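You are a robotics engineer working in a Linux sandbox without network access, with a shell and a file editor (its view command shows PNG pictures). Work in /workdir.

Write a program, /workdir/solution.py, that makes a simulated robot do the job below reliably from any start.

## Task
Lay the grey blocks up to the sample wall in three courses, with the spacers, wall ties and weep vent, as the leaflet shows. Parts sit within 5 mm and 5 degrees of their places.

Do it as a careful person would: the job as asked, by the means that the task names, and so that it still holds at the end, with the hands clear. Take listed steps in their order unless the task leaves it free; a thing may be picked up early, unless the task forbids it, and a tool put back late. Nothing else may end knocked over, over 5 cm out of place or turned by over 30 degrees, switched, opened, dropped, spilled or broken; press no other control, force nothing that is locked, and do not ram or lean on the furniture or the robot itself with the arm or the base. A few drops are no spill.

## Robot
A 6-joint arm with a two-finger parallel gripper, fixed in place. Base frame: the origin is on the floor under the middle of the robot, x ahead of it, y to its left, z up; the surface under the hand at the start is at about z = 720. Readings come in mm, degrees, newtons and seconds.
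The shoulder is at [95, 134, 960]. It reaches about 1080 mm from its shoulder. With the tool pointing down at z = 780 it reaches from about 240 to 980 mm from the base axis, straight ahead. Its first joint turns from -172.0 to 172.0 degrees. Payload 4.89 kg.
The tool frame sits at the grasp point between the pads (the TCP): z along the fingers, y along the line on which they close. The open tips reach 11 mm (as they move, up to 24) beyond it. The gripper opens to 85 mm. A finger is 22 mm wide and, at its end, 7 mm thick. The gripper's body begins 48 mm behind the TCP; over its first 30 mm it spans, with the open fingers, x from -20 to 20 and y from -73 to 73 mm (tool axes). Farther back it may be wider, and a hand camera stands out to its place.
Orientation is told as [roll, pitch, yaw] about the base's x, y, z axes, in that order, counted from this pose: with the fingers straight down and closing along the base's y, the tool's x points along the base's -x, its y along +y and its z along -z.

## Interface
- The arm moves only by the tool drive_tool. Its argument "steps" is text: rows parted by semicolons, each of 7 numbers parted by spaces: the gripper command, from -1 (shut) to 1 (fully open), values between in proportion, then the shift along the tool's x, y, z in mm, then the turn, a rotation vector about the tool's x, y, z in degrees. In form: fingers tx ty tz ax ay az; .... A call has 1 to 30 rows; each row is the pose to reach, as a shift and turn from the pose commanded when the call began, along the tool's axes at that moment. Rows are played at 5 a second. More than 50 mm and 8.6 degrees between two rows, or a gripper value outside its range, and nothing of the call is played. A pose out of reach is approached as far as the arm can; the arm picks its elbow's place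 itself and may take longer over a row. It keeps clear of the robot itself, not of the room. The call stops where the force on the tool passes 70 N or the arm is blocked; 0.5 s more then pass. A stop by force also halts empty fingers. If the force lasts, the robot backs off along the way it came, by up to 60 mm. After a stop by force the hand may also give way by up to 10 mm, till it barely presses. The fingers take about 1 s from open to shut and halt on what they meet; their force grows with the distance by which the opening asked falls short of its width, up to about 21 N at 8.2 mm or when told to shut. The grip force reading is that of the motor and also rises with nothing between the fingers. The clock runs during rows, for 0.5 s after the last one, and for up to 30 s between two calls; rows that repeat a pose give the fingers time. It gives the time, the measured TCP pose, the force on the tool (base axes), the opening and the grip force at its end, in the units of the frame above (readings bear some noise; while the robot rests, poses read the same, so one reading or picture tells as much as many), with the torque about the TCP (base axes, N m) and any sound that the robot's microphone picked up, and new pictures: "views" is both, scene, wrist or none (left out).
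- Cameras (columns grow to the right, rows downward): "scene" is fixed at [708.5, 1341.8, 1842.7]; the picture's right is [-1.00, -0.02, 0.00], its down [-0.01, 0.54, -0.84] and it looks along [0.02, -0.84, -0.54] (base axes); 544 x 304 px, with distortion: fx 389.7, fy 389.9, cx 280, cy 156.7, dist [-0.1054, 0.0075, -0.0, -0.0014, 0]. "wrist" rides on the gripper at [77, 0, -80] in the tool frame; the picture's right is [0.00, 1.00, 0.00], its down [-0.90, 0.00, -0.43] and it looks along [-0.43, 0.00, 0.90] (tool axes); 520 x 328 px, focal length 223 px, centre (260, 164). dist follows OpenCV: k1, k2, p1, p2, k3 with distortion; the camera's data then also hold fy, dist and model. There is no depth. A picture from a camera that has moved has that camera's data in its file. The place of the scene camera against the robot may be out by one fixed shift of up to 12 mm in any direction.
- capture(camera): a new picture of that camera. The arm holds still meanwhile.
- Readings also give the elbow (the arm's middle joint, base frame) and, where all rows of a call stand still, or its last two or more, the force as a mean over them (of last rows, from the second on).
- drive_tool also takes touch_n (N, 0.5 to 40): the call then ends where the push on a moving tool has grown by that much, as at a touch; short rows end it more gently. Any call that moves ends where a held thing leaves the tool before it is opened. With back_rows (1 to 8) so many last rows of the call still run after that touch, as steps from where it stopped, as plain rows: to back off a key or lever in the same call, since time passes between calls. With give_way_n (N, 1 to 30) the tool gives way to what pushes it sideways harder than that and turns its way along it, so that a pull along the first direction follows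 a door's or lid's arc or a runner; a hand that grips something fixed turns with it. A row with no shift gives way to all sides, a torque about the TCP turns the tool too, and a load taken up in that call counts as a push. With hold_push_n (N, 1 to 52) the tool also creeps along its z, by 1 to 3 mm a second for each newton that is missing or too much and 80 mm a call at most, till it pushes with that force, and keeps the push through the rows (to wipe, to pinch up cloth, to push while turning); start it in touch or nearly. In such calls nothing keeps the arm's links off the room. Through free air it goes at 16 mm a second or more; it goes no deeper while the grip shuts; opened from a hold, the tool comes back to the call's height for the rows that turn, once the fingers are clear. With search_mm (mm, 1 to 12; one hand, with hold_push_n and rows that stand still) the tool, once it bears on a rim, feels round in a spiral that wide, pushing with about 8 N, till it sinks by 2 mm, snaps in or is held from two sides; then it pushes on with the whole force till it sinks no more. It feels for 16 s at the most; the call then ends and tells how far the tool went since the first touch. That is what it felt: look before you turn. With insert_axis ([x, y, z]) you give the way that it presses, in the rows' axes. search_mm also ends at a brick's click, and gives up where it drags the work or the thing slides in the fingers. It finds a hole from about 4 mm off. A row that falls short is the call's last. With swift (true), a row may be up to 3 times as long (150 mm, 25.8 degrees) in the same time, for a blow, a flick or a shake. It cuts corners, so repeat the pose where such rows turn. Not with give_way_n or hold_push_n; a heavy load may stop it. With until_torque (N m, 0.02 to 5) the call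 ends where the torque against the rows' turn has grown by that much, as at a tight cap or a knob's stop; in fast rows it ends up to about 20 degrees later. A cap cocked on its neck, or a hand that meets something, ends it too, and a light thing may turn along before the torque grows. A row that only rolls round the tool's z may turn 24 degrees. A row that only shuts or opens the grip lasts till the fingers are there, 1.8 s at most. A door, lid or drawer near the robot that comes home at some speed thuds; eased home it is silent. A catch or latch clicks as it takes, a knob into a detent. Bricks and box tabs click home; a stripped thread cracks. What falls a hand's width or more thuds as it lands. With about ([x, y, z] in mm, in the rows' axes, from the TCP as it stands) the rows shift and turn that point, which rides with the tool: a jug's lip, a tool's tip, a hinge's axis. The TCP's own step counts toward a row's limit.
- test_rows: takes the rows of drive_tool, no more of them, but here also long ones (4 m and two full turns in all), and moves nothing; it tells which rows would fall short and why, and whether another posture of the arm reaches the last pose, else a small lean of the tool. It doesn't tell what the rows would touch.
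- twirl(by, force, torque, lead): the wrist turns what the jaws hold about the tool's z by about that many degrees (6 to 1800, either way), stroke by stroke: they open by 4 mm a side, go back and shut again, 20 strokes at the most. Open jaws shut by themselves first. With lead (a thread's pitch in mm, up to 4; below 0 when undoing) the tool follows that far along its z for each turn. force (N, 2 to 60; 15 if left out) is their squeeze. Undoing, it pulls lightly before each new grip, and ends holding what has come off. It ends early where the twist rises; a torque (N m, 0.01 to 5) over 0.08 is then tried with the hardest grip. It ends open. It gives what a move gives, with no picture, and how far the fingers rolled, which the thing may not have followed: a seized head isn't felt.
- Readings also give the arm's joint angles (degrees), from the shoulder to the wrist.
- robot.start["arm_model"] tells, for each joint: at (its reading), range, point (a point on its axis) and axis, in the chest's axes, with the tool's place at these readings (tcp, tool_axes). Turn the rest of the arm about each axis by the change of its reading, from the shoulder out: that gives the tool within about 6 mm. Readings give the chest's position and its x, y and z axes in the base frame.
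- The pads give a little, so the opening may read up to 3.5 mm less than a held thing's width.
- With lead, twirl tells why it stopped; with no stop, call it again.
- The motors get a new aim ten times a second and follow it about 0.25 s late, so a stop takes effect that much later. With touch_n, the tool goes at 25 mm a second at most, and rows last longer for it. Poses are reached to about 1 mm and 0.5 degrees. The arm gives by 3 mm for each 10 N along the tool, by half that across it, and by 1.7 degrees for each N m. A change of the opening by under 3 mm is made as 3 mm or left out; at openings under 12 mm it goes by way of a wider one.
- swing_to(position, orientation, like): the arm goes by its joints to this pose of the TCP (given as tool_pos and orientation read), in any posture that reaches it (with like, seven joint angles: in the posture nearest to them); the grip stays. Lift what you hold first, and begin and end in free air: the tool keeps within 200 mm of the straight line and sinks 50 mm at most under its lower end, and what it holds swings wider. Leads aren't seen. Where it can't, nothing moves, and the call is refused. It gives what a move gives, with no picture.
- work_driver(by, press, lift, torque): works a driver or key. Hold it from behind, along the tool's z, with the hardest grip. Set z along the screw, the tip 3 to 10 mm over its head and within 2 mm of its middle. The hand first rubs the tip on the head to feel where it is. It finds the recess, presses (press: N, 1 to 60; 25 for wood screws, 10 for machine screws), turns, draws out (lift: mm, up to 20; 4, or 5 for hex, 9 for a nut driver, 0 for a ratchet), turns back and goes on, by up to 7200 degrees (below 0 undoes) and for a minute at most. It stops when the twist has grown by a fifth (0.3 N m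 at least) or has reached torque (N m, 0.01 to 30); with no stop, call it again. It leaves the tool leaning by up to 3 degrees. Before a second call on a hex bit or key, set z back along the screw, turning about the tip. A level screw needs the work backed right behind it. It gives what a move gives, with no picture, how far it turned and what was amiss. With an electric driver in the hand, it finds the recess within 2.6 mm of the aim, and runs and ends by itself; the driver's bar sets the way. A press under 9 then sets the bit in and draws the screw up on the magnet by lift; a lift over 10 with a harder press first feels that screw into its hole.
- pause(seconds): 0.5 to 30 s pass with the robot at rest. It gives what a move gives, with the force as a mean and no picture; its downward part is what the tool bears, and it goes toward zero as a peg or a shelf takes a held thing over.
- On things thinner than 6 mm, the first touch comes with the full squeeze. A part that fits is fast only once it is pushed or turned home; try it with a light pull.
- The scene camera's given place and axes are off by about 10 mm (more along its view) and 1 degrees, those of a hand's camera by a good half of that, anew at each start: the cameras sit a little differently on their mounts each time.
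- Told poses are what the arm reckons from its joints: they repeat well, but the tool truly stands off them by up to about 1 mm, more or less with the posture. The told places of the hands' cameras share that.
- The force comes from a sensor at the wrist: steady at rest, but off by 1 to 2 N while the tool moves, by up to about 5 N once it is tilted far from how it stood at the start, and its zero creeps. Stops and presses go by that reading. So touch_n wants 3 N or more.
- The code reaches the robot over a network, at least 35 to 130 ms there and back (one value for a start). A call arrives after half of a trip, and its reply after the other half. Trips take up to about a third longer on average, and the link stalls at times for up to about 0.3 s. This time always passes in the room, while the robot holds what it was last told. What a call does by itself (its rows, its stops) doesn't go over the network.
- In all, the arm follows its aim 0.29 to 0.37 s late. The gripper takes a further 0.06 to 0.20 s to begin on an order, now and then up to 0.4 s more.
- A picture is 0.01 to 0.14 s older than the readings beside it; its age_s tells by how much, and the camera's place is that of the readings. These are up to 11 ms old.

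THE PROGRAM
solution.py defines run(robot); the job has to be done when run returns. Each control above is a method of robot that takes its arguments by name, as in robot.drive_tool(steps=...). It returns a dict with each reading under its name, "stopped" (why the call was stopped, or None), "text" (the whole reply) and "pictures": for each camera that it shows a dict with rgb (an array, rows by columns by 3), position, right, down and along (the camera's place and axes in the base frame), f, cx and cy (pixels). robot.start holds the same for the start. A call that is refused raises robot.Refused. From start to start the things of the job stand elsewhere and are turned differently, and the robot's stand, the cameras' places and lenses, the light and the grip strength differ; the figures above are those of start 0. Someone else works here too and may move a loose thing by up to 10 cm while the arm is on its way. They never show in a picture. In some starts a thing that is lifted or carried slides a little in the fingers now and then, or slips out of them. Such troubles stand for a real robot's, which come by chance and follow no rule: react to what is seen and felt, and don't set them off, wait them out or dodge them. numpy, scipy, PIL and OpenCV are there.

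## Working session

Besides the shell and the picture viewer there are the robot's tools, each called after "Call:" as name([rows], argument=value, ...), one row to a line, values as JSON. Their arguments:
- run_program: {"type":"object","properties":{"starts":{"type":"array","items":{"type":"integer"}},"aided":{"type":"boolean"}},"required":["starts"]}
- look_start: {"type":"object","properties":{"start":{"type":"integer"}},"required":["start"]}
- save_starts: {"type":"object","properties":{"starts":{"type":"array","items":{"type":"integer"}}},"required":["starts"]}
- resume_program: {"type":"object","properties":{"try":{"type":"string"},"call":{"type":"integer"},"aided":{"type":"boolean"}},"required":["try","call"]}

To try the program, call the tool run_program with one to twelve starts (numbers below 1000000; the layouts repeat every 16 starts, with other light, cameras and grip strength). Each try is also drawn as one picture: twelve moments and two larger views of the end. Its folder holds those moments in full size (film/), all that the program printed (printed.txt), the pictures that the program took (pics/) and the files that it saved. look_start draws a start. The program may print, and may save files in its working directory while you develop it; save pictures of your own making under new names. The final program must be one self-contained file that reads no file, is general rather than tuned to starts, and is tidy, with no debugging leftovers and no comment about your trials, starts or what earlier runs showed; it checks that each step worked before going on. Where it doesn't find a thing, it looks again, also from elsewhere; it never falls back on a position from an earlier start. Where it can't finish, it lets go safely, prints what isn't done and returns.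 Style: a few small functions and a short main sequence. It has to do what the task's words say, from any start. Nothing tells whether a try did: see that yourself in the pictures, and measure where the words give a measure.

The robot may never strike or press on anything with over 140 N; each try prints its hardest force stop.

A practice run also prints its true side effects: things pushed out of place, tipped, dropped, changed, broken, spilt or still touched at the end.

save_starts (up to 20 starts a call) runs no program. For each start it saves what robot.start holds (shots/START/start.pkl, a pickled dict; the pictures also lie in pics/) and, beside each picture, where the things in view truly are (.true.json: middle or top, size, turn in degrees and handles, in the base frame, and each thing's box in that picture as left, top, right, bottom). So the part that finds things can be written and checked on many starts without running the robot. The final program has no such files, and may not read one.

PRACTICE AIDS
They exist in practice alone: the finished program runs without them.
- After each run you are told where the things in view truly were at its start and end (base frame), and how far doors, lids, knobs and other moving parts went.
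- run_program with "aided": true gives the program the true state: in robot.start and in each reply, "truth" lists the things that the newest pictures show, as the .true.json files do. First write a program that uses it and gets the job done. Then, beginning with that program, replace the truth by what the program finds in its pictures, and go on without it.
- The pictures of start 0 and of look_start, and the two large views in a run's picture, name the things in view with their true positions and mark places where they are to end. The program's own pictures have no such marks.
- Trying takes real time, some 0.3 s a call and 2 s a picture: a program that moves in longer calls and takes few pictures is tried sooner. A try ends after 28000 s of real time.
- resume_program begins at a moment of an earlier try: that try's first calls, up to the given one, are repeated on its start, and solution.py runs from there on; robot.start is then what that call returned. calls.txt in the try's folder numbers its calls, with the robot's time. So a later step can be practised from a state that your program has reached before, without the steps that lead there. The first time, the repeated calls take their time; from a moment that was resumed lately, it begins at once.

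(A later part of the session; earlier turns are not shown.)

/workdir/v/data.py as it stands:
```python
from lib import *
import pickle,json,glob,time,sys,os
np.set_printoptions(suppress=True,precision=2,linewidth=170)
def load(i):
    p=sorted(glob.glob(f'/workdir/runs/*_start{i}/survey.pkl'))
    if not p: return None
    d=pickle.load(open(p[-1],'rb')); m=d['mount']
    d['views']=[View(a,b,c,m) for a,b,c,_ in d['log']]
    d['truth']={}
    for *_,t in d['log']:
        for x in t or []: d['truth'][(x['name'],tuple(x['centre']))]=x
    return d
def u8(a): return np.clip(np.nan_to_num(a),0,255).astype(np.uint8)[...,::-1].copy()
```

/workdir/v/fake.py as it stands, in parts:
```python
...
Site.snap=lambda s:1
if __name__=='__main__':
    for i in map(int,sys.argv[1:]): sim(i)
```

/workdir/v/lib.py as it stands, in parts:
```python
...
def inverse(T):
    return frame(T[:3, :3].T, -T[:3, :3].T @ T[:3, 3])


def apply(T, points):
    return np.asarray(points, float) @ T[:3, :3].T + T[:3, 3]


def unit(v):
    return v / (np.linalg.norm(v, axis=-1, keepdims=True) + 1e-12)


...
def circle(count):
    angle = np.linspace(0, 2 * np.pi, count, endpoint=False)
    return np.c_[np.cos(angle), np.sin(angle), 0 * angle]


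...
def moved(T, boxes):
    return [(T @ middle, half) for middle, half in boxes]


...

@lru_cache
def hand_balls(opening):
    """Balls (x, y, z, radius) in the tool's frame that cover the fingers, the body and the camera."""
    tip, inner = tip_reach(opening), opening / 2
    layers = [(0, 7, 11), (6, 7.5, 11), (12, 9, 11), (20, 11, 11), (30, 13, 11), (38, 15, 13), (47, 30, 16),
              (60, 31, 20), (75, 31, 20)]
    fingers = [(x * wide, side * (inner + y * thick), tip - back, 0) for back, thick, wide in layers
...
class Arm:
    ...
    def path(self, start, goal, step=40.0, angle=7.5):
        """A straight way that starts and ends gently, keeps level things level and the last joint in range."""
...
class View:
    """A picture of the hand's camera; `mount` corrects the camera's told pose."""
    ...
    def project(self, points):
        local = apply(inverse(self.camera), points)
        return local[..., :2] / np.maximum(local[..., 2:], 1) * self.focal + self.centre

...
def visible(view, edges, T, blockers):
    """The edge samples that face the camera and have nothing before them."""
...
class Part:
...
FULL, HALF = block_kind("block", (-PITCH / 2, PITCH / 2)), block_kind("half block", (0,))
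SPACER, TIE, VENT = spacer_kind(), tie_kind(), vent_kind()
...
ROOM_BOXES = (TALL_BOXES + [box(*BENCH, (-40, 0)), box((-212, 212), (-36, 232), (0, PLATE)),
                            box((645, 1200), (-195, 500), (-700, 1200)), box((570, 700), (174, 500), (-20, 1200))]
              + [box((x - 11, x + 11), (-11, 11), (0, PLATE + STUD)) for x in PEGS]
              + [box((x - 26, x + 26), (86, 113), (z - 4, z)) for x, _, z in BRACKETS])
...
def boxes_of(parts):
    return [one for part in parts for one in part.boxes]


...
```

Call:
run_program(starts=[1], aided=true)

```text
start 1: the program ran to its end; ended at 1360 s after 753 calls; force stops 0; side effects: sw tie1 is still touched; picture: runs/010_start1/film.png
truly, at the start (base frame, mm): slim block middle [878.0, 170.0, 748.0], turned -130.0 degrees; slim block middle [231.0, -425.0, 748.0], turned 39.0 degrees; joint spacer middle [722.0, 84.0, 739.0], turned -125.0 degrees; joint spacer middle [879.0, -92.0, 739.0], turned -61.0 degrees; joint spacer middle [700.0, -70.0, 739.0], turned 49.0 degrees; joint spacer middle [604.0, -98.0, 739.0], turned -132.0 degrees; slim half block middle [433.0, -382.0, 748.0], turned -133.0 degrees; slim block middle [923.0, 80.0, 748.0], turned -138.0 degrees; slim half block middle [320.0, -489.0, 748.0], turned -78.0 degrees; joint spacer middle [664.0, 6.0, 739.0], turned 41.0 degrees; joint spacer middle [600.0, -211.0, 739.0], turned -172.0 degrees; joint spacer middle [483.0, -285.0, 739.0], turned -106.0 degrees; joint spacer middle [377.0, -323.0, 739.0], turned 4.0 degrees; slim block middle [999.0, 38.0, 748.0], turned -135.0 degrees; slim block middle [1009.0, -106.0, 748.0], turned 59.0 degrees; wall tie middle [448.0, -603.0, 740.0], turned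 109.0 degrees
truly, at the end (base frame, mm): slim block middle [878.0, 170.0, 748.0], turned -130.0 degrees; slim block middle [231.0, -425.0, 748.0], turned 39.0 degrees; joint spacer middle [686.0, -197.0, 790.0], turned -173.0 degrees; joint spacer middle [759.0, -124.0, 790.0], turned -60.0 degrees; joint spacer middle [600.0, -313.0, 806.0], turned 31.0 degrees; joint spacer middle [544.0, -342.0, 790.0], turned -175.0 degrees; slim half block middle [433.0, -382.0, 748.0], turned -133.0 degrees; slim block middle [923.0, 80.0, 748.0], turned -138.0 degrees; joint spacer middle [615.0, -270.0, 790.0], turned -5.0 degrees; joint spacer middle [508.0, -215.0, 739.0], turned 138.0 degrees; joint spacer middle [483.0, -285.0, 739.0], turned -106.0 degrees; joint spacer middle [377.0, -323.0, 739.0], turned 4.0 degrees; slim block middle [578.0, -306.0, 756.0], turned -135.0 degrees; slim block middle [723.0, -161.0, 756.0], turned 45.0 degrees; wall tie middle [448.0, -603.0, 740.0], turned 109.0 degrees; wall tie middle [913.0, -117.0, 769.0], turned -135.0 degrees
 0.3 -0.4 7.2 1.4 -0.6 -0.2 ERR [-49.6  43.6  40.9] yaw 37.7 tilt 0
[712 t1310] down stopped in row 3: the force on the tool  [ 0.5 -0.  -4.2]
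[713 t1310] held tie q0.44 at -103.1 92.4 70.1 | -7.3 -6.3 90.6 d -3.0 1.2 -1.6 -7.7 -6.4 0.0 ERR [ 3.1 42.2 13.1] yaw 0.6 tilt 0
[715 t1312] held tie q0.41 at -102.0 91.8 113.3 | -3.9 -6.3 90.4 d 0.4 -0.8 2.3 4.2 0.0 -0.3 ERR [-48.6  42.1  22.2] yaw 38.3 tilt 0
looking again: the tie has slid too far in the fingers
[718 t1318] held tie q0.47 at -270.1 154.9 102.0 | 1.2 -8.5 90.6 d 2.6 -0.3 -2.0 1.2 7.0 0.8 ERR [-114.6  106.2    8.9] yaw 15.5 tilt 0
[721 t1324] down None [0.2 0.2 1.4]
[722 t1324] held tie q0.36 at -267.9 149.2 25.3 | -6.4 -25.5 88.8 d -3.6 -2.4 -4.8 -6.9 -9.9 -1.9 ERR [-111.8  109.4  -81.5] yaw 13.7 tilt 0
[724 t1325] held tie q0.55 at -270.2 150.0 78.4 | -0.7 -17.5 90.2 d 4.4 1.7 6.5 6.2 7.9 1.8 ERR [-114.6  105.5  -22.3] yaw 15.1 tilt 0
[727 t1331] down None [ 0.4 -0.3  1.5]
[728 t1331] held tie q0.38 at -268.0 150.4 23.7 | -6.4 -27.7 88.7 d -2.7 -1.8 -6.9 -6.7 -11.7 -2.0 ERR [-112.   112.1  -84.7] yaw 13.6 tilt 0
[730 t1332] held tie q0.55 at -270.9 153.1 74.0 | -1.1 -12.2 90.0 d 3.9 1.6 3.3 5.7 14.6 2.2 ERR [-115.3  106.   -22.4] yaw 15.0 tilt 0
[733 t1338] down None [ 0.  -0.2  1.3]
[734 t1338] held tie q0.38 at -267.9 151.3 27.0 | -6.9 -28.7 88.9 d -3.3 -2.1 -3.9 -7.3 -13.2 -2.1 ERR [-111.5  113.7  -82.1] yaw 13.8 tilt 0
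[736 t1339] held tie q0.56 at -269.5 152.7 78.2 | 0.6 -16.9 90.3 d 4.5 1.1 5.2 8.1 12.0 1.9 ERR [-114.1  108.   -22.1] yaw 15.2 tilt 0
[739 t1344] down None [-0.3  0.2  0.9]
[740 t1344] held tie q0.35 at -269.0 146.6 24.8 | -7.2 -28.9 89.3 d -4.8 -1.4 -4.9 -7.4 -13.6 -1.8 ERR [-112.3  109.1  -84.5] yaw 14.2 tilt 0
[742 t1346] held tie q0.51 at -270.3 150.0 75.0 | -1.6 -14.7 90.0 d 5.6 1.5 2.6 6.0 14.4 2.3 ERR [-114.7  104.1  -23.4] yaw 14.9 tilt 0
[745 t1352] down None [-0.  -0.1  0.6]
[746 t1352] held tie q0.43 at -269.9 153.4 25.7 | -4.3 -25.6 87.9 d 0.2 -1.9 -6.3 -4.9 -10.2 -2.2 ERR [-115.   113.8  -81.3] yaw 12.8 tilt 0
[748 t1353] held tie q0.57 at -271.6 150.3 77.2 | 1.9 -16.4 90.0 d 0.5 0.9 7.1 6.8 9.8 1.7 ERR [-116.9  105.3  -22.7] yaw 14.9 tilt 0
[751 t1359] down None [0.5 0.  1.8]
[752 t1359] held tie q0.32 at -267.3 152.5 18.9 | -11.2 -28.0 89.2 d -1.7 -0.7 -11.6 -11.5 -12.3 -1.7 ERR [-109.6  114.3  -89.5] yaw 14.2 tilt 0
stopped: the tie does not go into its place; not laid: tie, tie, block, half block, half block, spacer, spacer, spacer, spacer, tie, block, block
```

```bash
cd /workdir/runs/010_start1; wc -l printed.txt; head -125 printed.txt | cut -c1-190
```

```text
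198 printed.txt
[38 t58] survey block(-437,54), block(-413,-29), block(-445,-124), block(-342,164), block(431,-161), half block(414,-53), half block(258,-49), spacer(256,-130), spacer(-150,-80), spacer(-274
[40 t86] confirm spacer q0.62 at 20.4 -51.2 0.0 | 0.0 0.0 135.1 d 0.2 -0.0 0.0 0.0 0.0 0.0 ERR [ 1.7  1.5 -0.4] yaw -8.0 tilt 2
[43 t90] confirm spacer q0.48 at 19.9 -51.3 0.0 | 0.0 0.0 135.1 d 0.3 0.4 0.0 0.0 0.0 0.0 ERR [ 1.2  1.4 -0.4] yaw -8.0 tilt 2
[44 t92] shut 49.9
[47 t97] held spacer q0.37 at 97.2 -103.3 56.3 | -8.7 -6.9 90.4 d 6.2 -7.0 -13.6 -8.6 -7.1 -0.0 ERR [  5.6   4.3 -15.4] yaw -7.7 tilt 1
[50 t102] down None [-0.6 -0.   2. ]
[51 t102] held spacer q0.44 at 91.9 -106.8 7.1 | -7.8 -9.8 90.6 d 3.2 -2.0 9.1 -8.0 -10.0 -0.0 ERR [ 3.4  2.7 -7.7] yaw -7.5 tilt 11
[53 t103] held spacer q0.40 at 89.7 -107.8 36.6 | -4.8 -9.1 91.1 d -0.9 2.3 2.2 3.7 0.8 -0.0 ERR [ 2.2  1.9 -6.1] yaw -7.9 tilt 10
[56 t108] down None [-0.8 -0.3  1.5]
[57 t108] held spacer q0.42 at 90.1 -109.8 -0.7 | -0.3 0.4 90.0 d 0.0 0.3 1.0 -0.3 0.8 0.0 ERR [ 0.5  0.9 -5. ] yaw -9.0 tilt 19
[59 t111] plan block cost 10.0 open 82.0 tilt 30
[61 t116] confirm block q0.51 at -342.5 164.3 0.0 | 0.0 0.0 13.8 d -0.0 0.7 0.0 0.0 0.0 0.1 ERR [2.5 2.6 0.5] yaw -0.3 tilt 0
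[64 t120] confirm block q0.43 at -342.3 164.2 0.0 | 0.0 0.0 13.7 d 0.2 -0.1 0.0 0.0 0.0 -0.0 ERR [2.8 2.5 0.5] yaw -0.4 tilt 0
[65 t122] shut 55.9
[68 t129] held block q0.40 at -101.6 4.1 70.2 | 2.9 -1.8 0.7 d -0.3 3.7 0.4 3.0 -1.7 0.3 ERR [1.2 2.5 0.6] yaw -0.4 tilt 0
[71 t134] down stopped in row 3: the force on the tool  [ 0.8  0.7 -0.7]
[72 t134] held block q0.45 at -101.7 0.3 9.1 | -0.7 -1.7 0.1 d 0.1 -1.0 0.1 -1.5 -1.6 -0.1 ERR [1.1 1.9 0.6] yaw 0.0 tilt 2
[75 t137] confirm block q0.46 at -102.0 -0.7 6.9 | 0.0 0.0 -0.0 d -0.4 -0.7 -1.1 0.0 0.0 -0.0 ERR [ 1.7  0.6 -0.6] yaw -0.1 tilt 0
[75 t137] plan block cost 6.8 open 65.0 tilt 10
[77 t140] confirm block q0.57 at -439.2 54.9 0.0 | 0.0 0.0 0.3 d -1.9 0.5 0.0 0.0 0.0 0.0 ERR [0.4 2.2 0.5] yaw 0.2 tilt 0
[80 t145] confirm block q0.39 at -437.5 54.6 0.0 | 0.0 0.0 0.2 d 1.7 -0.3 0.0 0.0 0.0 -0.1 ERR [2.1 1.9 0.5] yaw 0.1 tilt 0
[81 t146] shut 55.9
[84 t155] held block q0.41 at 99.3 2.0 67.0 | 0.6 0.8 0.1 d -2.1 0.8 -2.2 0.4 0.5 0.1 ERR [-1.   0.5 -1.6] yaw 0.0 tilt 1
[87 t160] down stopped in row 3: the force on the tool  [ 1.3 -0.3  2.2]
[88 t160] held block q0.37 at 103.0 -0.1 8.3 | 0.4 -1.1 -0.3 d 3.3 0.0 2.3 0.3 -1.5 -0.5 ERR [ 1.   0.6 -0.2] yaw -0.4 tilt 0
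[91 t163] confirm block q0.52 at 102.6 0.4 7.4 | 0.0 0.0 -0.1 d 1.0 0.4 -0.6 0.0 0.0 -0.1 ERR [ 1.2  1.4 -0.2] yaw -0.2 tilt 0
[97 t173] confirm vent q0.67 at 289.7 100.0 3.9 | 0.0 0.0 89.7 d -0.2 0.2 -0.4 0.0 0.0 -0.3 ERR [-113.4  -17.6   15.1] yaw 25.6 tilt 0
[97 t173] plan vent cost 0.1 open 33.0 tilt 0
[99 t177] confirm vent q0.31 at 276.4 78.0 3.9 | 0.0 0.0 87.3 d -22.1 13.1 0.0 -0.0 0.0 -2.3 ERR [ 18.7 127.5   7.1] yaw -4.7 tilt 0
looking again: the vent is not where it was
[121 t209] survey block(-413,-29), block(-446,-123), block(431,-161), half block(414,-53), half block(259,-48), spacer(257,-130), spacer(-150,-80), spacer(-274,-173), spacer(155,-82), spacer
[127 t227] confirm vent q0.69 at 289.7 100.1 3.8 | -0.0 -0.2 89.9 d -0.3 0.4 -0.6 -0.0 -0.2 -0.0 ERR [-113.5  -17.6   15. ] yaw 25.8 tilt 0
[127 t227] plan vent cost 0.2 open 33.0 tilt 0
[129 t231] confirm vent q0.62 at 289.5 100.0 3.8 | -0.0 -0.2 89.5 d -0.1 0.2 0.0 -0.0 -0.0 -0.4 ERR [-113.7  -17.7   15. ] yaw 25.4 tilt 0
[132 t236] confirm vent q0.39 at 282.5 104.1 3.9 | -0.0 -0.2 88.7 d 4.1 7.1 0.0 -0.0 0.0 -0.7 ERR [-120.7  -13.6   15. ] yaw 24.7 tilt 0
looking again: the vent is not where it was
[154 t267] survey block(-413,-28), block(-445,-123), block(431,-161), half block(414,-53), half block(259,-49), spacer(-274,-173), spacer(155,-82), spacer(257,-130), spacer(-149,-80), spacer
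[160 t286] confirm vent q0.68 at 289.6 100.1 4.0 | 0.1 -0.2 90.0 d -0.7 0.2 0.4 0.1 -0.2 -0.5 ERR [-113.6  -17.6   15.1] yaw 25.9 tilt 0
[160 t286] plan vent cost 0.2 open 33.0 tilt 0
[162 t289] confirm vent q0.32 at 276.7 77.6 3.9 | 0.1 -0.2 86.8 d -22.5 12.9 0.0 0.0 -0.0 -3.2 ERR [ 19.  127.    7.1] yaw -5.2 tilt 0
looking again: the vent is not where it was
[184 t321] survey block(-413,-29), block(-446,-123), block(431,-161), half block(414,-53), half block(258,-49), spacer(-150,-80), spacer(-179,-160), spacer(154,-82), spacer(256,-130), spacer
[190 t340] confirm vent q0.68 at 289.9 100.1 4.3 | -0.3 -0.4 89.9 d 0.0 -0.3 0.0 -0.3 -0.4 -0.2 ERR [-113.4  -17.7   15.5] yaw 25.8 tilt 0
[190 t340] plan vent cost 0.2 open 33.0 tilt 1
[192 t343] confirm vent q0.62 at 290.1 100.0 4.3 | -0.3 -0.4 89.6 d -0.1 -0.2 0.0 -0.0 0.0 -0.3 ERR [-113.2  -17.8   15.5] yaw 25.5 tilt 0
[195 t348] confirm vent q0.63 at 290.0 100.2 4.3 | -0.3 -0.4 90.2 d 0.2 0.1 0.0 0.0 -0.0 0.6 ERR [-113.3  -17.6   15.5] yaw 26.1 tilt 0
[196 t350] shut 6.8
[199 t355] held vent q0.52 at -0.4 2.6 88.0 | 0.6 -0.1 91.0 d -1.3 0.9 3.4 0.9 -0.4 0.5 ERR [-101.4    3.5   83.2] yaw 0.9 tilt 0
[202 t361] down stopped in row 3: the force on the tool  [-0.8 -0.2 -9.7]
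[203 t361] held vent q0.43 at 0.7 4.7 17.0 | -0.3 1.8 90.1 d -2.0 -0.5 -0.7 -0.2 1.7 -0.2 ERR [-100.9    6.6   12.2] yaw -0.0 tilt 0
[206 t364] confirm vent q0.54 at 2.3 7.2 7.4 | 0.0 0.0 91.2 d 1.2 -2.3 -0.6 0.0 0.0 1.2 ERR [-99.1   8.2   2.5] yaw 1.2 tilt 0
[206 t364] plan spacer cost 0.0 open 76.0 tilt 0
[208 t371] confirm spacer q0.61 at -261.4 61.0 0.0 | 0.0 0.0 135.1 d -0.5 0.6 0.0 0.0 0.0 0.0 ERR [ 1.5  0.9 -0.4] yaw -29.0 tilt 0
[211 t375] confirm spacer q0.25 at -265.3 63.0 0.0 | 0.0 0.0 135.1 d 4.2 1.3 0.0 0.0 0.0 0.0 ERR [-2.4  3.  -0.4] yaw -29.0 tilt 0
looking again: the spacer is not where it was
[233 t410] survey block(-413,-28), block(-445,-123), block(431,-161), half block(414,-53), half block(259,-49), spacer(257,-130), spacer(-149,-80), spacer(-274,-173), spacer(155,-82), spacer
[233 t410] plan spacer cost 0.0 open 76.0 tilt 0
[235 t426] confirm spacer q0.64 at -261.7 61.5 0.0 | 0.0 0.0 135.1 d 0.2 0.7 0.0 0.0 0.0 0.0 ERR [ 1.2  1.5 -0.4] yaw -29.0 tilt 0
[238 t430] confirm spacer q0.23 at -253.1 56.8 0.0 | 0.0 0.0 135.1 d -9.4 -2.7 0.0 0.0 0.0 0.0 ERR [ 9.7 -3.3 -0.4] yaw -29.0 tilt 0
looking again: the spacer is not where it was
[260 t460] survey block(-413,-28), block(-445,-123), block(431,-161), half block(414,-53), half block(259,-49), spacer(-274,-173), spacer(155,-82), spacer(257,-130), spacer(-150,-80), spacer
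[260 t460] plan spacer cost 0.0 open 76.0 tilt 0
[262 t475] confirm spacer q0.40 at -262.4 60.3 0.0 | 0.0 0.0 135.1 d -0.3 2.1 0.0 0.0 0.0 0.0 ERR [ 0.5  0.2 -0.4] yaw -29.0 tilt 0
[265 t480] confirm spacer q0.25 at -265.2 63.3 0.0 | 0.0 0.0 135.1 d 4.2 -0.1 0.0 0.0 0.0 0.0 ERR [-2.4  3.3 -0.4] yaw -29.0 tilt 0
looking again: the spacer is not where it was
[287 t514] survey block(-413,-29), block(-446,-124), block(431,-161), half block(414,-53), half block(259,-49), spacer(-150,-80), spacer(-178,-160), spacer(154,-82), spacer(256,-130), spacer
[287 t514] plan spacer cost 0.0 open 76.0 tilt 0
[289 t531] confirm spacer q0.62 at -261.2 61.8 0.0 | 0.0 0.0 135.1 d 0.0 -0.2 0.0 0.0 0.0 0.0 ERR [ 1.7  1.8 -0.4] yaw -29.0 tilt 0
[292 t536] confirm spacer q0.52 at -262.0 61.1 0.0 | 0.0 0.0 135.1 d 0.1 1.1 0.0 0.0 0.0 0.0 ERR [ 0.9  1.1 -0.4] yaw -29.0 tilt 0
[293 t538] shut 49.1
[296 t542] held spacer q0.41 at -163.3 5.6 79.8 | 9.4 -23.6 132.9 d 11.7 3.6 -5.2 8.7 -23.8 0.0 ERR [-2.1  2.8 -7.4] yaw -32.2 tilt 1
[299 t547] down stopped in row 3: the force on the tool  [ 0.4 -0.1 -2.3]
[300 t547] held spacer q0.41 at -147.6 1.0 57.5 | -8.3 5.8 134.8 d -3.4 -3.9 4.1 -8.0 5.9 -0.0 ERR [ 2.3  1.7 -5.2] yaw -29.3 tilt 25
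[302 t549] held spacer q0.42 at -149.6 -1.0 79.2 | -2.6 3.9 134.5 d 1.8 2.9 -1.9 5.3 -2.3 0.0 ERR [ 1.4  1.3 -7.3] yaw -29.6 tilt 25
[305 t553] down stopped in row 3: the force on the tool  [ 0.6 -0.  -3.9]
[306 t553] held spacer q0.40 at -157.2 1.5 51.9 | 2.7 -6.9 135.0 d 3.5 2.0 -3.0 2.6 -6.7 0.0 ERR [ -1.1   1.2 -10.6] yaw -30.1 tilt 20
[309 t556] confirm spacer q0.64 at -154.5 -0.4 52.0 | 0.0 0.0 135.0 d 1.2 1.8 0.9 0.0 0.0 0.0 ERR [0.8 1.6 0.7] yaw -30.1 tilt 0
[309 t556] plan spacer cost 0.1 open 76.0 tilt 0
[311 t560] confirm spacer q0.68 at -274.4 -174.0 0.0 | 0.0 0.0 135.1 d -0.2 0.2 0.0 0.0 0.0 0.0 ERR [ 1.6  1.4 -0.4] yaw 35.0 tilt 0
[314 t565] confirm spacer q0.55 at -274.7 -174.4 0.0 | 0.0 0.0 135.1 d 0.0 0.5 0.0 0.0 0.0 0.0 ERR [ 1.2  1.1 -0.4] yaw 35.0 tilt 0
[315 t567] shut 49.7
[318 t572] held spacer q0.51 at -49.9 2.0 87.4 | -1.1 -0.5 90.4 d 0.7 -0.8 1.6 -1.1 -0.2 0.0 ERR [1.7 0.9 1. ] yaw 34.3 tilt 1
[321 t577] down stopped in row 3: the force on the tool  [-0.3 -1.  -4.1]
[322 t577] held spacer q0.41 at -57.8 4.9 50.8 | 16.8 -9.8 88.4 d 3.9 7.3 -4.5 16.6 -10.0 -0.0 ERR [-0.4  2.1 -4.6] yaw 33.3 tilt 1
[324 t578] held spacer q0.37 at -63.0 7.5 70.6 | 22.9 -14.6 86.7 d 3.2 3.9 -3.8 5.8 -5.1 -0.0 ERR [-3.2  3.9 -7.7] yaw 31.6 tilt 1
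[327 t583] down stopped in row 3: the force on the tool  [ 1.4  0.1 -2.1]
[328 t583] held spacer q0.40 at -47.4 -1.3 56.8 | -4.2 2.4 89.9 d -0.9 -3.0 3.1 -4.2 1.9 0.0 ERR [ 1.8  1.3 -6.6] yaw 34.8 tilt 27
[331 t586] confirm spacer q0.59 at -50.3 -1.0 49.8 | 0.0 0.0 90.0 d -1.0 -0.5 -1.4 0.0 0.0 0.0 ERR [ 1.7  0.9 -1.6] yaw 37.9 tilt 0
[331 t586] plan spacer cost 0.1 open 76.0 tilt 0
[333 t591] confirm spacer q0.67 at -149.7 -80.2 0.0 | 0.0 0.0 135.1 d -0.2 0.2 0.0 0.0 0.0 0.0 ERR [ 1.9  1.7 -0.4] yaw 41.0 tilt 0
[336 t595] confirm spacer q0.53 at -149.6 -79.9 0.0 | 0.0 0.0 135.1 d 0.1 -0.3 0.0 0.0 0.0 0.0 ERR [ 2.1  2.  -0.4] yaw 41.0 tilt 0
[337 t597] shut 49.9
[340 t603] held spacer q0.43 at 54.2 10.1 79.9 | -21.6 -10.5 137.0 d 4.8 -9.6 -5.2 -21.5 -10.9 -0.0 ERR [ 2.1  4.6 -7. ] yaw 42.9 tilt 0
[343 t608] down stopped in row 3: the force on the tool  [ 1.5  0.5 -2.5]
[344 t608] held spacer q0.45 at 50.8 -2.3 57.0 | 2.2 3.2 135.1 d -1.9 1.3 3.0 2.4 3.3 -0.0 ERR [ 0.8  0.7 -5.4] yaw 43.1 tilt 24
[347 t611] confirm spacer q0.51 at 51.5 0.6 58.3 | 0.0 0.0 135.0 d -0.0 -0.9 7.2 0.0 0.0 0.0 ERR [ 1.   0.2 -3. ] yaw 44.9 tilt 24
looking again: the spacer is not where it was
[369 t642] survey block(-413,-29), block(-445,-123), block(431,-161), half block(414,-53), half block(259,-49), spacer(256,-130), spacer(155,-82), spacer(-178,-160), spacer(-63,-129), spacer
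[369 t642] plan spacer cost 0.1 open 76.0 tilt 0
[372 t662] confirm spacer q0.64 at -178.5 -160.5 0.0 | 0.0 0.0 135.1 d -0.6 0.7 0.0 0.0 0.0 0.0 ERR [ 1.3  0.6 -0.4] yaw -41.0 tilt 0
[375 t667] confirm spacer q0.30 at -180.2 -155.0 0.0 | 0.0 0.0 135.1 d 5.1 -2.8 0.0 0.0 0.0 0.0 ERR [-0.4  6.1 -0.4] yaw -41.0 tilt 0
looking again: the spacer is not where it was
[397 t697] survey block(-413,-28), block(-445,-123), block(432,-161), half block(414,-53), half block(259,-49), spacer(155,-82), spacer(257,-130), spacer(88,-113), spacer(-178,-159), spacer(
[397 t697] plan spacer cost 0.1 open 76.0 tilt 0
[400 t716] confirm spacer q0.64 at -178.9 -160.5 0.0 | 0.0 0.0 135.1 d -0.4 1.1 0.0 0.0 0.0 0.0 ERR [ 0.9  0.6 -0.4] yaw -41.0 tilt 0
[403 t720] confirm spacer q0.29 at -179.3 -155.2 0.0 | 0.0 0.0 135.1 d 4.0 -3.5 0.0 0.0 0.0 0.0 ERR [ 0.6  6.  -0.4] yaw -41.0 tilt 0
looking again: the spacer is not where it was
[425 t752] survey block(-413,-29), block(-446,-124), block(431,-161), half block(414,-53), half block(259,-48), spacer(-179,-160), spacer(155,-82), spacer(256,-130), spacer(-63,-129), spacer
[425 t752] plan spacer cost 0.1 open 76.0 tilt 0
[428 t773] confirm spacer q0.64 at -178.5 -160.6 0.0 | 0.0 0.0 135.1 d -0.7 0.7 0.0 0.0 0.0 0.0 ERR [ 1.3  0.6 -0.4] yaw -41.0 tilt 0
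[431 t777] confirm spacer q0.26 at -174.3 -152.3 0.0 | 0.0 0.0 135.1 d 2.9 -8.9 0.0 0.0 0.0 0.0 ERR [ 5.5  8.9 -0.4] yaw -41.0 tilt 0
looking again: the spacer is not where it was
[453 t808] survey block(-413,-29), block(-445,-123), block(431,-161), half block(414,-53), half block(259,-49), spacer(257,-130), spacer(155,-82), spacer(-178,-160), spacer(-62,-129), spacer
[453 t808] plan spacer cost 0.1 open 76.0 tilt 0
[456 t831] confirm spacer q0.63 at -179.0 -160.3 0.0 | 0.0 0.0 135.1 d -0.1 1.0 0.0 0.0 0.0 0.0 ERR [ 0.8  0.8 -0.4] yaw -41.0 tilt 0
[459 t835] confirm spacer q0.30 at -180.0 -154.9 0.0 | 0.0 0.0 135.1 d 4.6 -3.1 0.0 0.0 0.0 0.0 ERR [-0.2  6.3 -0.4] yaw -41.0 tilt 0
looking again: the spacer is not where it was
[481 t866] survey block(-413,-28), block(-445,-123), block(431,-161), half block(414,-53), half block(259,-49), spacer(155,-82), spacer(257,-130), spacer(-178,-159), spacer(88,-113), spacer(
[481 t866] plan spacer cost 0.1 open 76.0 tilt 0
[484 t885] confirm spacer q0.67 at -178.4 -160.3 0.0 | 0.0 0.0 135.1 d -0.7 0.5 0.0 0.0 0.0 0.0 ERR [ 1.4  0.9 -0.4] yaw -41.0 tilt 0
[487 t890] confirm spacer q0.30 at -179.2 -155.0 0.0 | 0.0 0.0 135.1 d 4.4 -3.2 0.0 0.0 0.0 0.0 ERR [ 0.6  6.2 -0.4] yaw -41.0 tilt 0
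looking again: the spacer is not where it was
[509 t922] survey block(-413,-29), block(-446,-123), block(431,-161), half block(414,-53), half block(259,-48), spacer(-178,-160), spacer(154,-82), spacer(256,-130), spacer(-63,-129), spacer
[509 t922] plan spacer cost 0.1 open 76.0 tilt 0
[512 t943] confirm spacer q0.64 at -179.1 -160.4 0.0 | 0.0 0.0 135.1 d -0.1 0.9 0.0 0.0 0.0 0.0 ERR [ 0.7  0.7 -0.4] yaw -41.0 tilt 0
```

View /workdir/runs/010_start1/film.png

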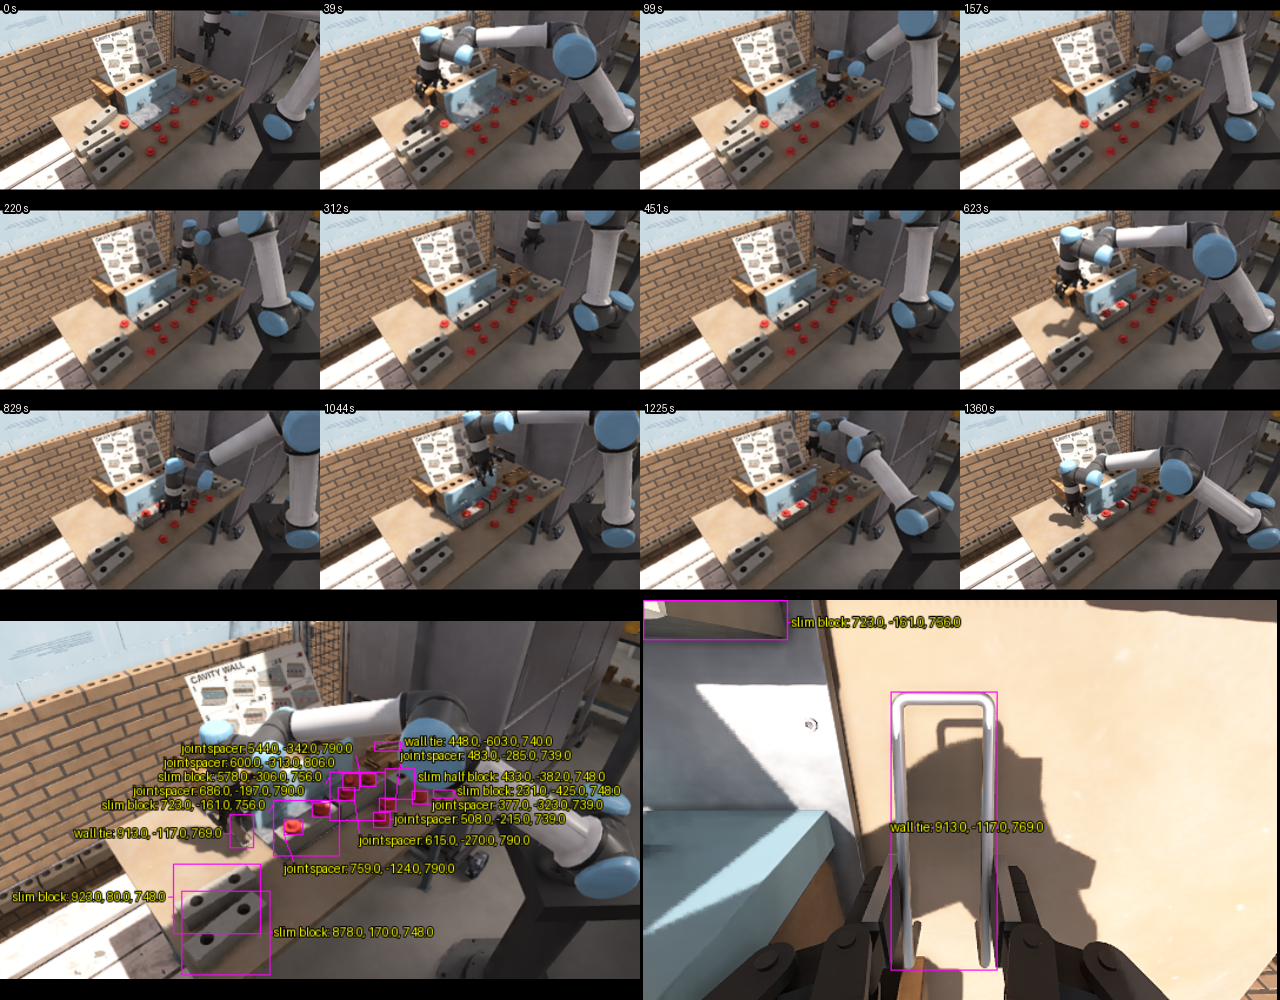

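```bash
cd /workdir/v; cat > ev.py <<'E'
from data import *
KINDS={k.name:k for k in (FULL,HALF,SPACER,TIE,VENT)}
def events(run):
    run=glob.glob(f'/workdir/runs/{run}*')[0]; E=pickle.load(open(run+'/events.pkl','rb'))
    for e in E: e['run']=run
    return E
def views_of(e):
    out=[]
    for p,tool,op in e['views']:
        f=glob.glob(f"{e['run']}/pics/*{p['n']:03d}_wrist.png")[0]
        out.append(View(dict(p,rgb=cv2.imread(f)[...,::-1].copy()),tool,op,e['mount']))
    return out
def blockers_of(e): return moved(e['wall'],ROOM_BOXES)+e['rack']+boxes_of([Part(KINDS[n],T) for n,T in e['loose']+e['laid']])
def overlay(v,items,s=1.5,label='',crop=None):
    im=cv2.resize(v.shot[0]['rgb'][...,::-1].copy(),None,fx=s,fy=s,interpolation=cv2.INTER_CUBIC)
    m=cv2.resize(np.isnan(v.rgb[...,0]).astype(np.uint8),im.shape[1::-1],interpolation=cv2.INTER_NEAREST)
    cv2.drawContours(im,cv2.findContours(m,cv2.RETR_LIST,cv2.CHAIN_APPROX_NONE)[0],-1,(255,200,0),1)
    for E,T,col in items:
        E=visible(v,E,T,[]); P=apply(T,E[:,:3]); p=v.project(P); a=unit(v.project(P+E[:,3:6]@T[:3,:3].T)-p)
        z=apply(inverse(v.camera),P)[:,2:]; p=p+a[:,::-1]*[1,-1]*E[:,12:]*v.focal/z
        for q in (p+0.5)*s-0.5:
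            if abs(q).max()<5000: cv2.circle(im,tuple(np.rint(q*8).astype(int)),9,col,-1,cv2.LINE_AA,3)
    if crop: im=im[int(crop[2]*s):int(crop[3]*s),int(crop[0]*s):int(crop[1]*s)].copy()
    cv2.putText(im,label,(5,15),0,0.5,(0,255,255),1); return im
def tiles(ims,cols,out='a.png'):
    ims=list(ims)
    while len(ims)%cols: ims.append(np.zeros_like(ims[0]))
    cv2.imwrite(out,np.vstack([np.hstack(ims[r:r+cols]) for r in range(0,len(ims),cols)]))
if __name__=='__main__':
    E=events(sys.argv[1]); s=float(sys.argv[2]); cols=int(sys.argv[3]); crop=eval(sys.argv[4]); ims=[]
    for n in map(int,sys.argv[5:]):
        e=[e for e in E if e['n']==n and e['part']][0]; k=KINDS[e['part'][0]]
        for v in views_of(e): ims.append(overlay(v,[(k.edges,e['part'][1],(0,255,0)),(k.edges,e['T'],(255,0,255))],s,f"{n} {e['tag']} {e['grade']:.2f}",crop))
    tiles(ims,cols)
E
ls ../runs/010_start1/pics | sed -n 1,12p; python3 ev.py 010 3 4 "(180,340,170,328)" 43 47 211 238 292 296 318 375
```

```text
000_scene.json
000_scene.png
000_wrist.json
000_wrist.png
002_wrist.json
002_wrist.png
005_wrist.json
005_wrist.png
007_wrist.json
007_wrist.png
010_wrist.json
010_wrist.pngTraceback (most recent call last):
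  File "/workdir/v/ev.py", line 33, in <module>
    for v in views_of(e): ims.append(overlay(v,[(k.edges,e['part'][1],(0,255,0)),(k.edges,e['T'],(255,0,255))],s,f"{n} {e['tag']} {e['grade']:.2f}",crop))
             ~~~~~~~~^^^
  File "/workdir/v/ev.py", line 10, in views_of
    f=glob.glob(f"{e['run']}/pics/*{p['n']:03d}_wrist.png")[0]
      ~~~~~~~~~~~~~~~~~~~~~~~~~~~~~~~~~~~~~~~~~~~~~~~~~~~~~^^^
IndexError: list index out of range
```

View /workdir/v/a.png

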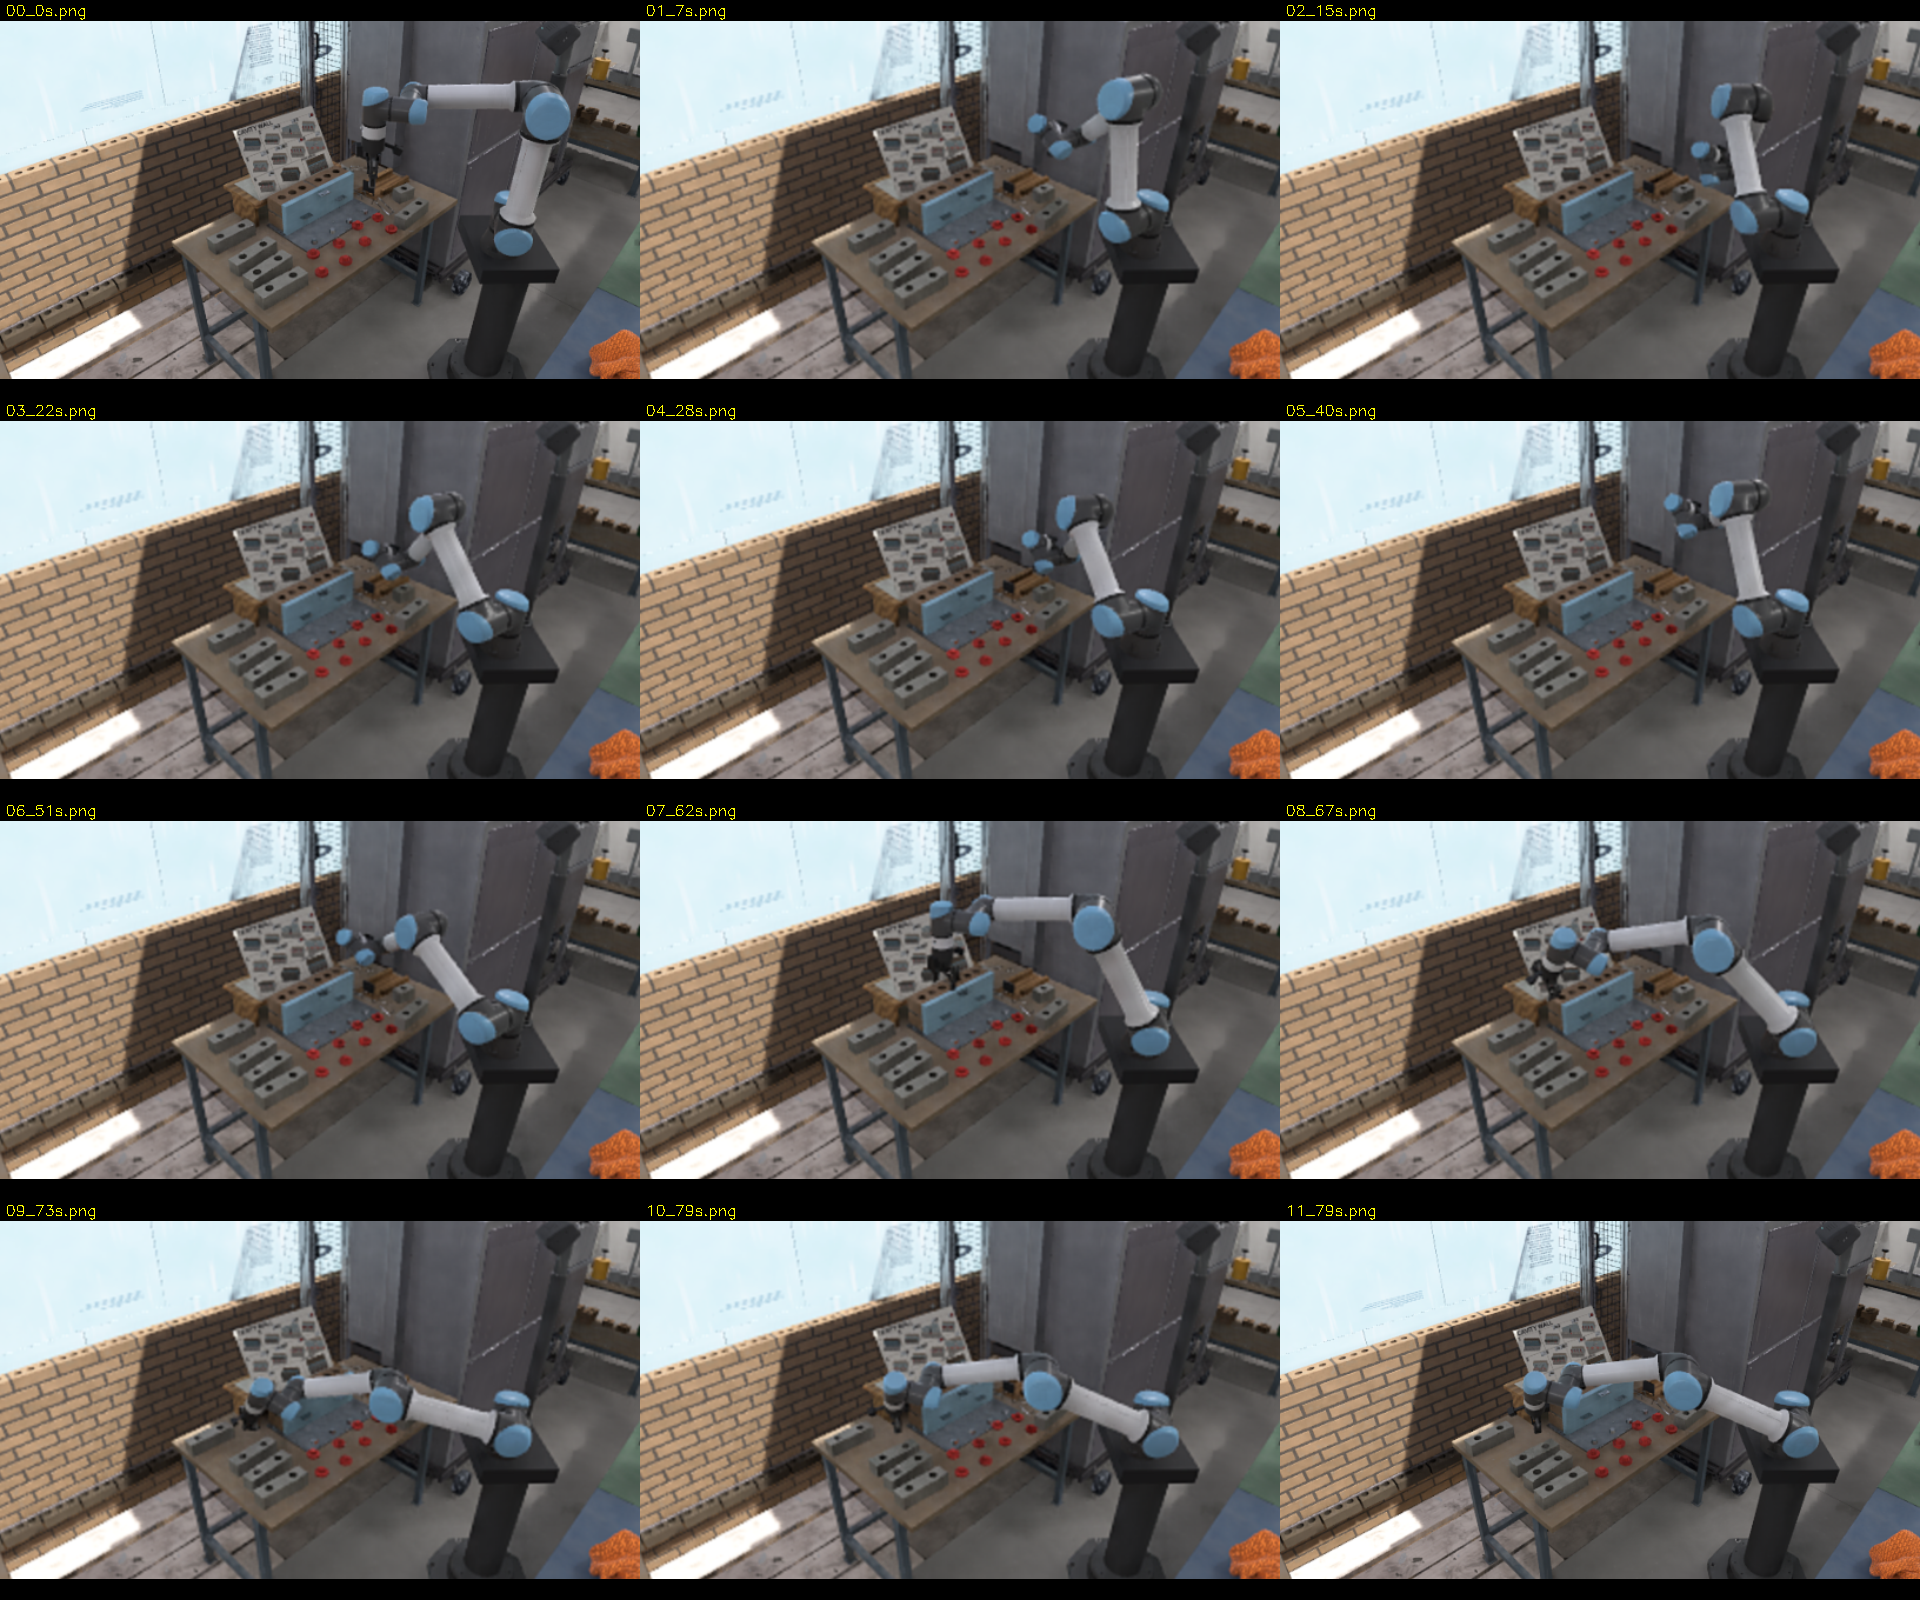

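```bash
cd /workdir/v; ls ../runs/010_start1/pics/*wrist.png | wc -l; grep -c capture ../runs/010_start1/calls.txt; ls ../runs/010_start1/pics/*wrist.png | sed 's/.*\///' | sed -n '1,30p' | tr '\n' ' '; grep capture ../runs/010_start1/calls.txt | head -30 | cut -d' ' -f1 | tr '\n' ' '; ls ../runs/010_start1/pics | tail -3
```

```text
307
306
000_wrist.png 002_wrist.png 005_wrist.png 007_wrist.png 010_wrist.png 012_wrist.png 015_wrist.png 017_wrist.png 020_wrist.png 022_wrist.png 025_wrist.png 027_wrist.png 030_wrist.png 032_wrist.png 034_wrist.png 037_wrist.png 039_wrist.png 042_wrist.png 044_wrist.png 047_wrist.png 050_wrist.png 053_wrist.png 058_wrist.png 063_wrist.png 065_wrist.png 070_wrist.png 075_wrist.png 079_wrist.png 084_wrist.png 089_wrist.png 2 4 6 8 10 12 14 16 18 20 22 24 26 28 30 32 34 36 38 40 43 47 51 53 57 61 64 68 72 75 805_wrist.png
810_wrist.json
810_wrist.png
```

```bash
cd /workdir/v; python3 - <<'E'
s=open('ev.py').read()
s=s.replace("""        f=glob.glob(f"{e['run']}/pics/*{p['n']:03d}_wrist.png")[0]
""","""        f=files(e['run'])[p['n']]
""").replace("def views_of","""@lru_cache
def files(run):
    F=sorted(glob.glob(run+'/pics/*_wrist.png'),key=lambda f:int(os.path.basename(f).split('_')[0]))[1:]
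    N=[int(l.split()[0]) for l in open(run+'/calls.txt') if 'capture' in l]
    return dict(zip(N,F))
def views_of""")
open('ev.py','w').write(s)
E
python3 ev.py 010 2.5 4 "(180,340,170,328)" 43 47 211 238 292 296 318 375
```

```text
(no output)
```

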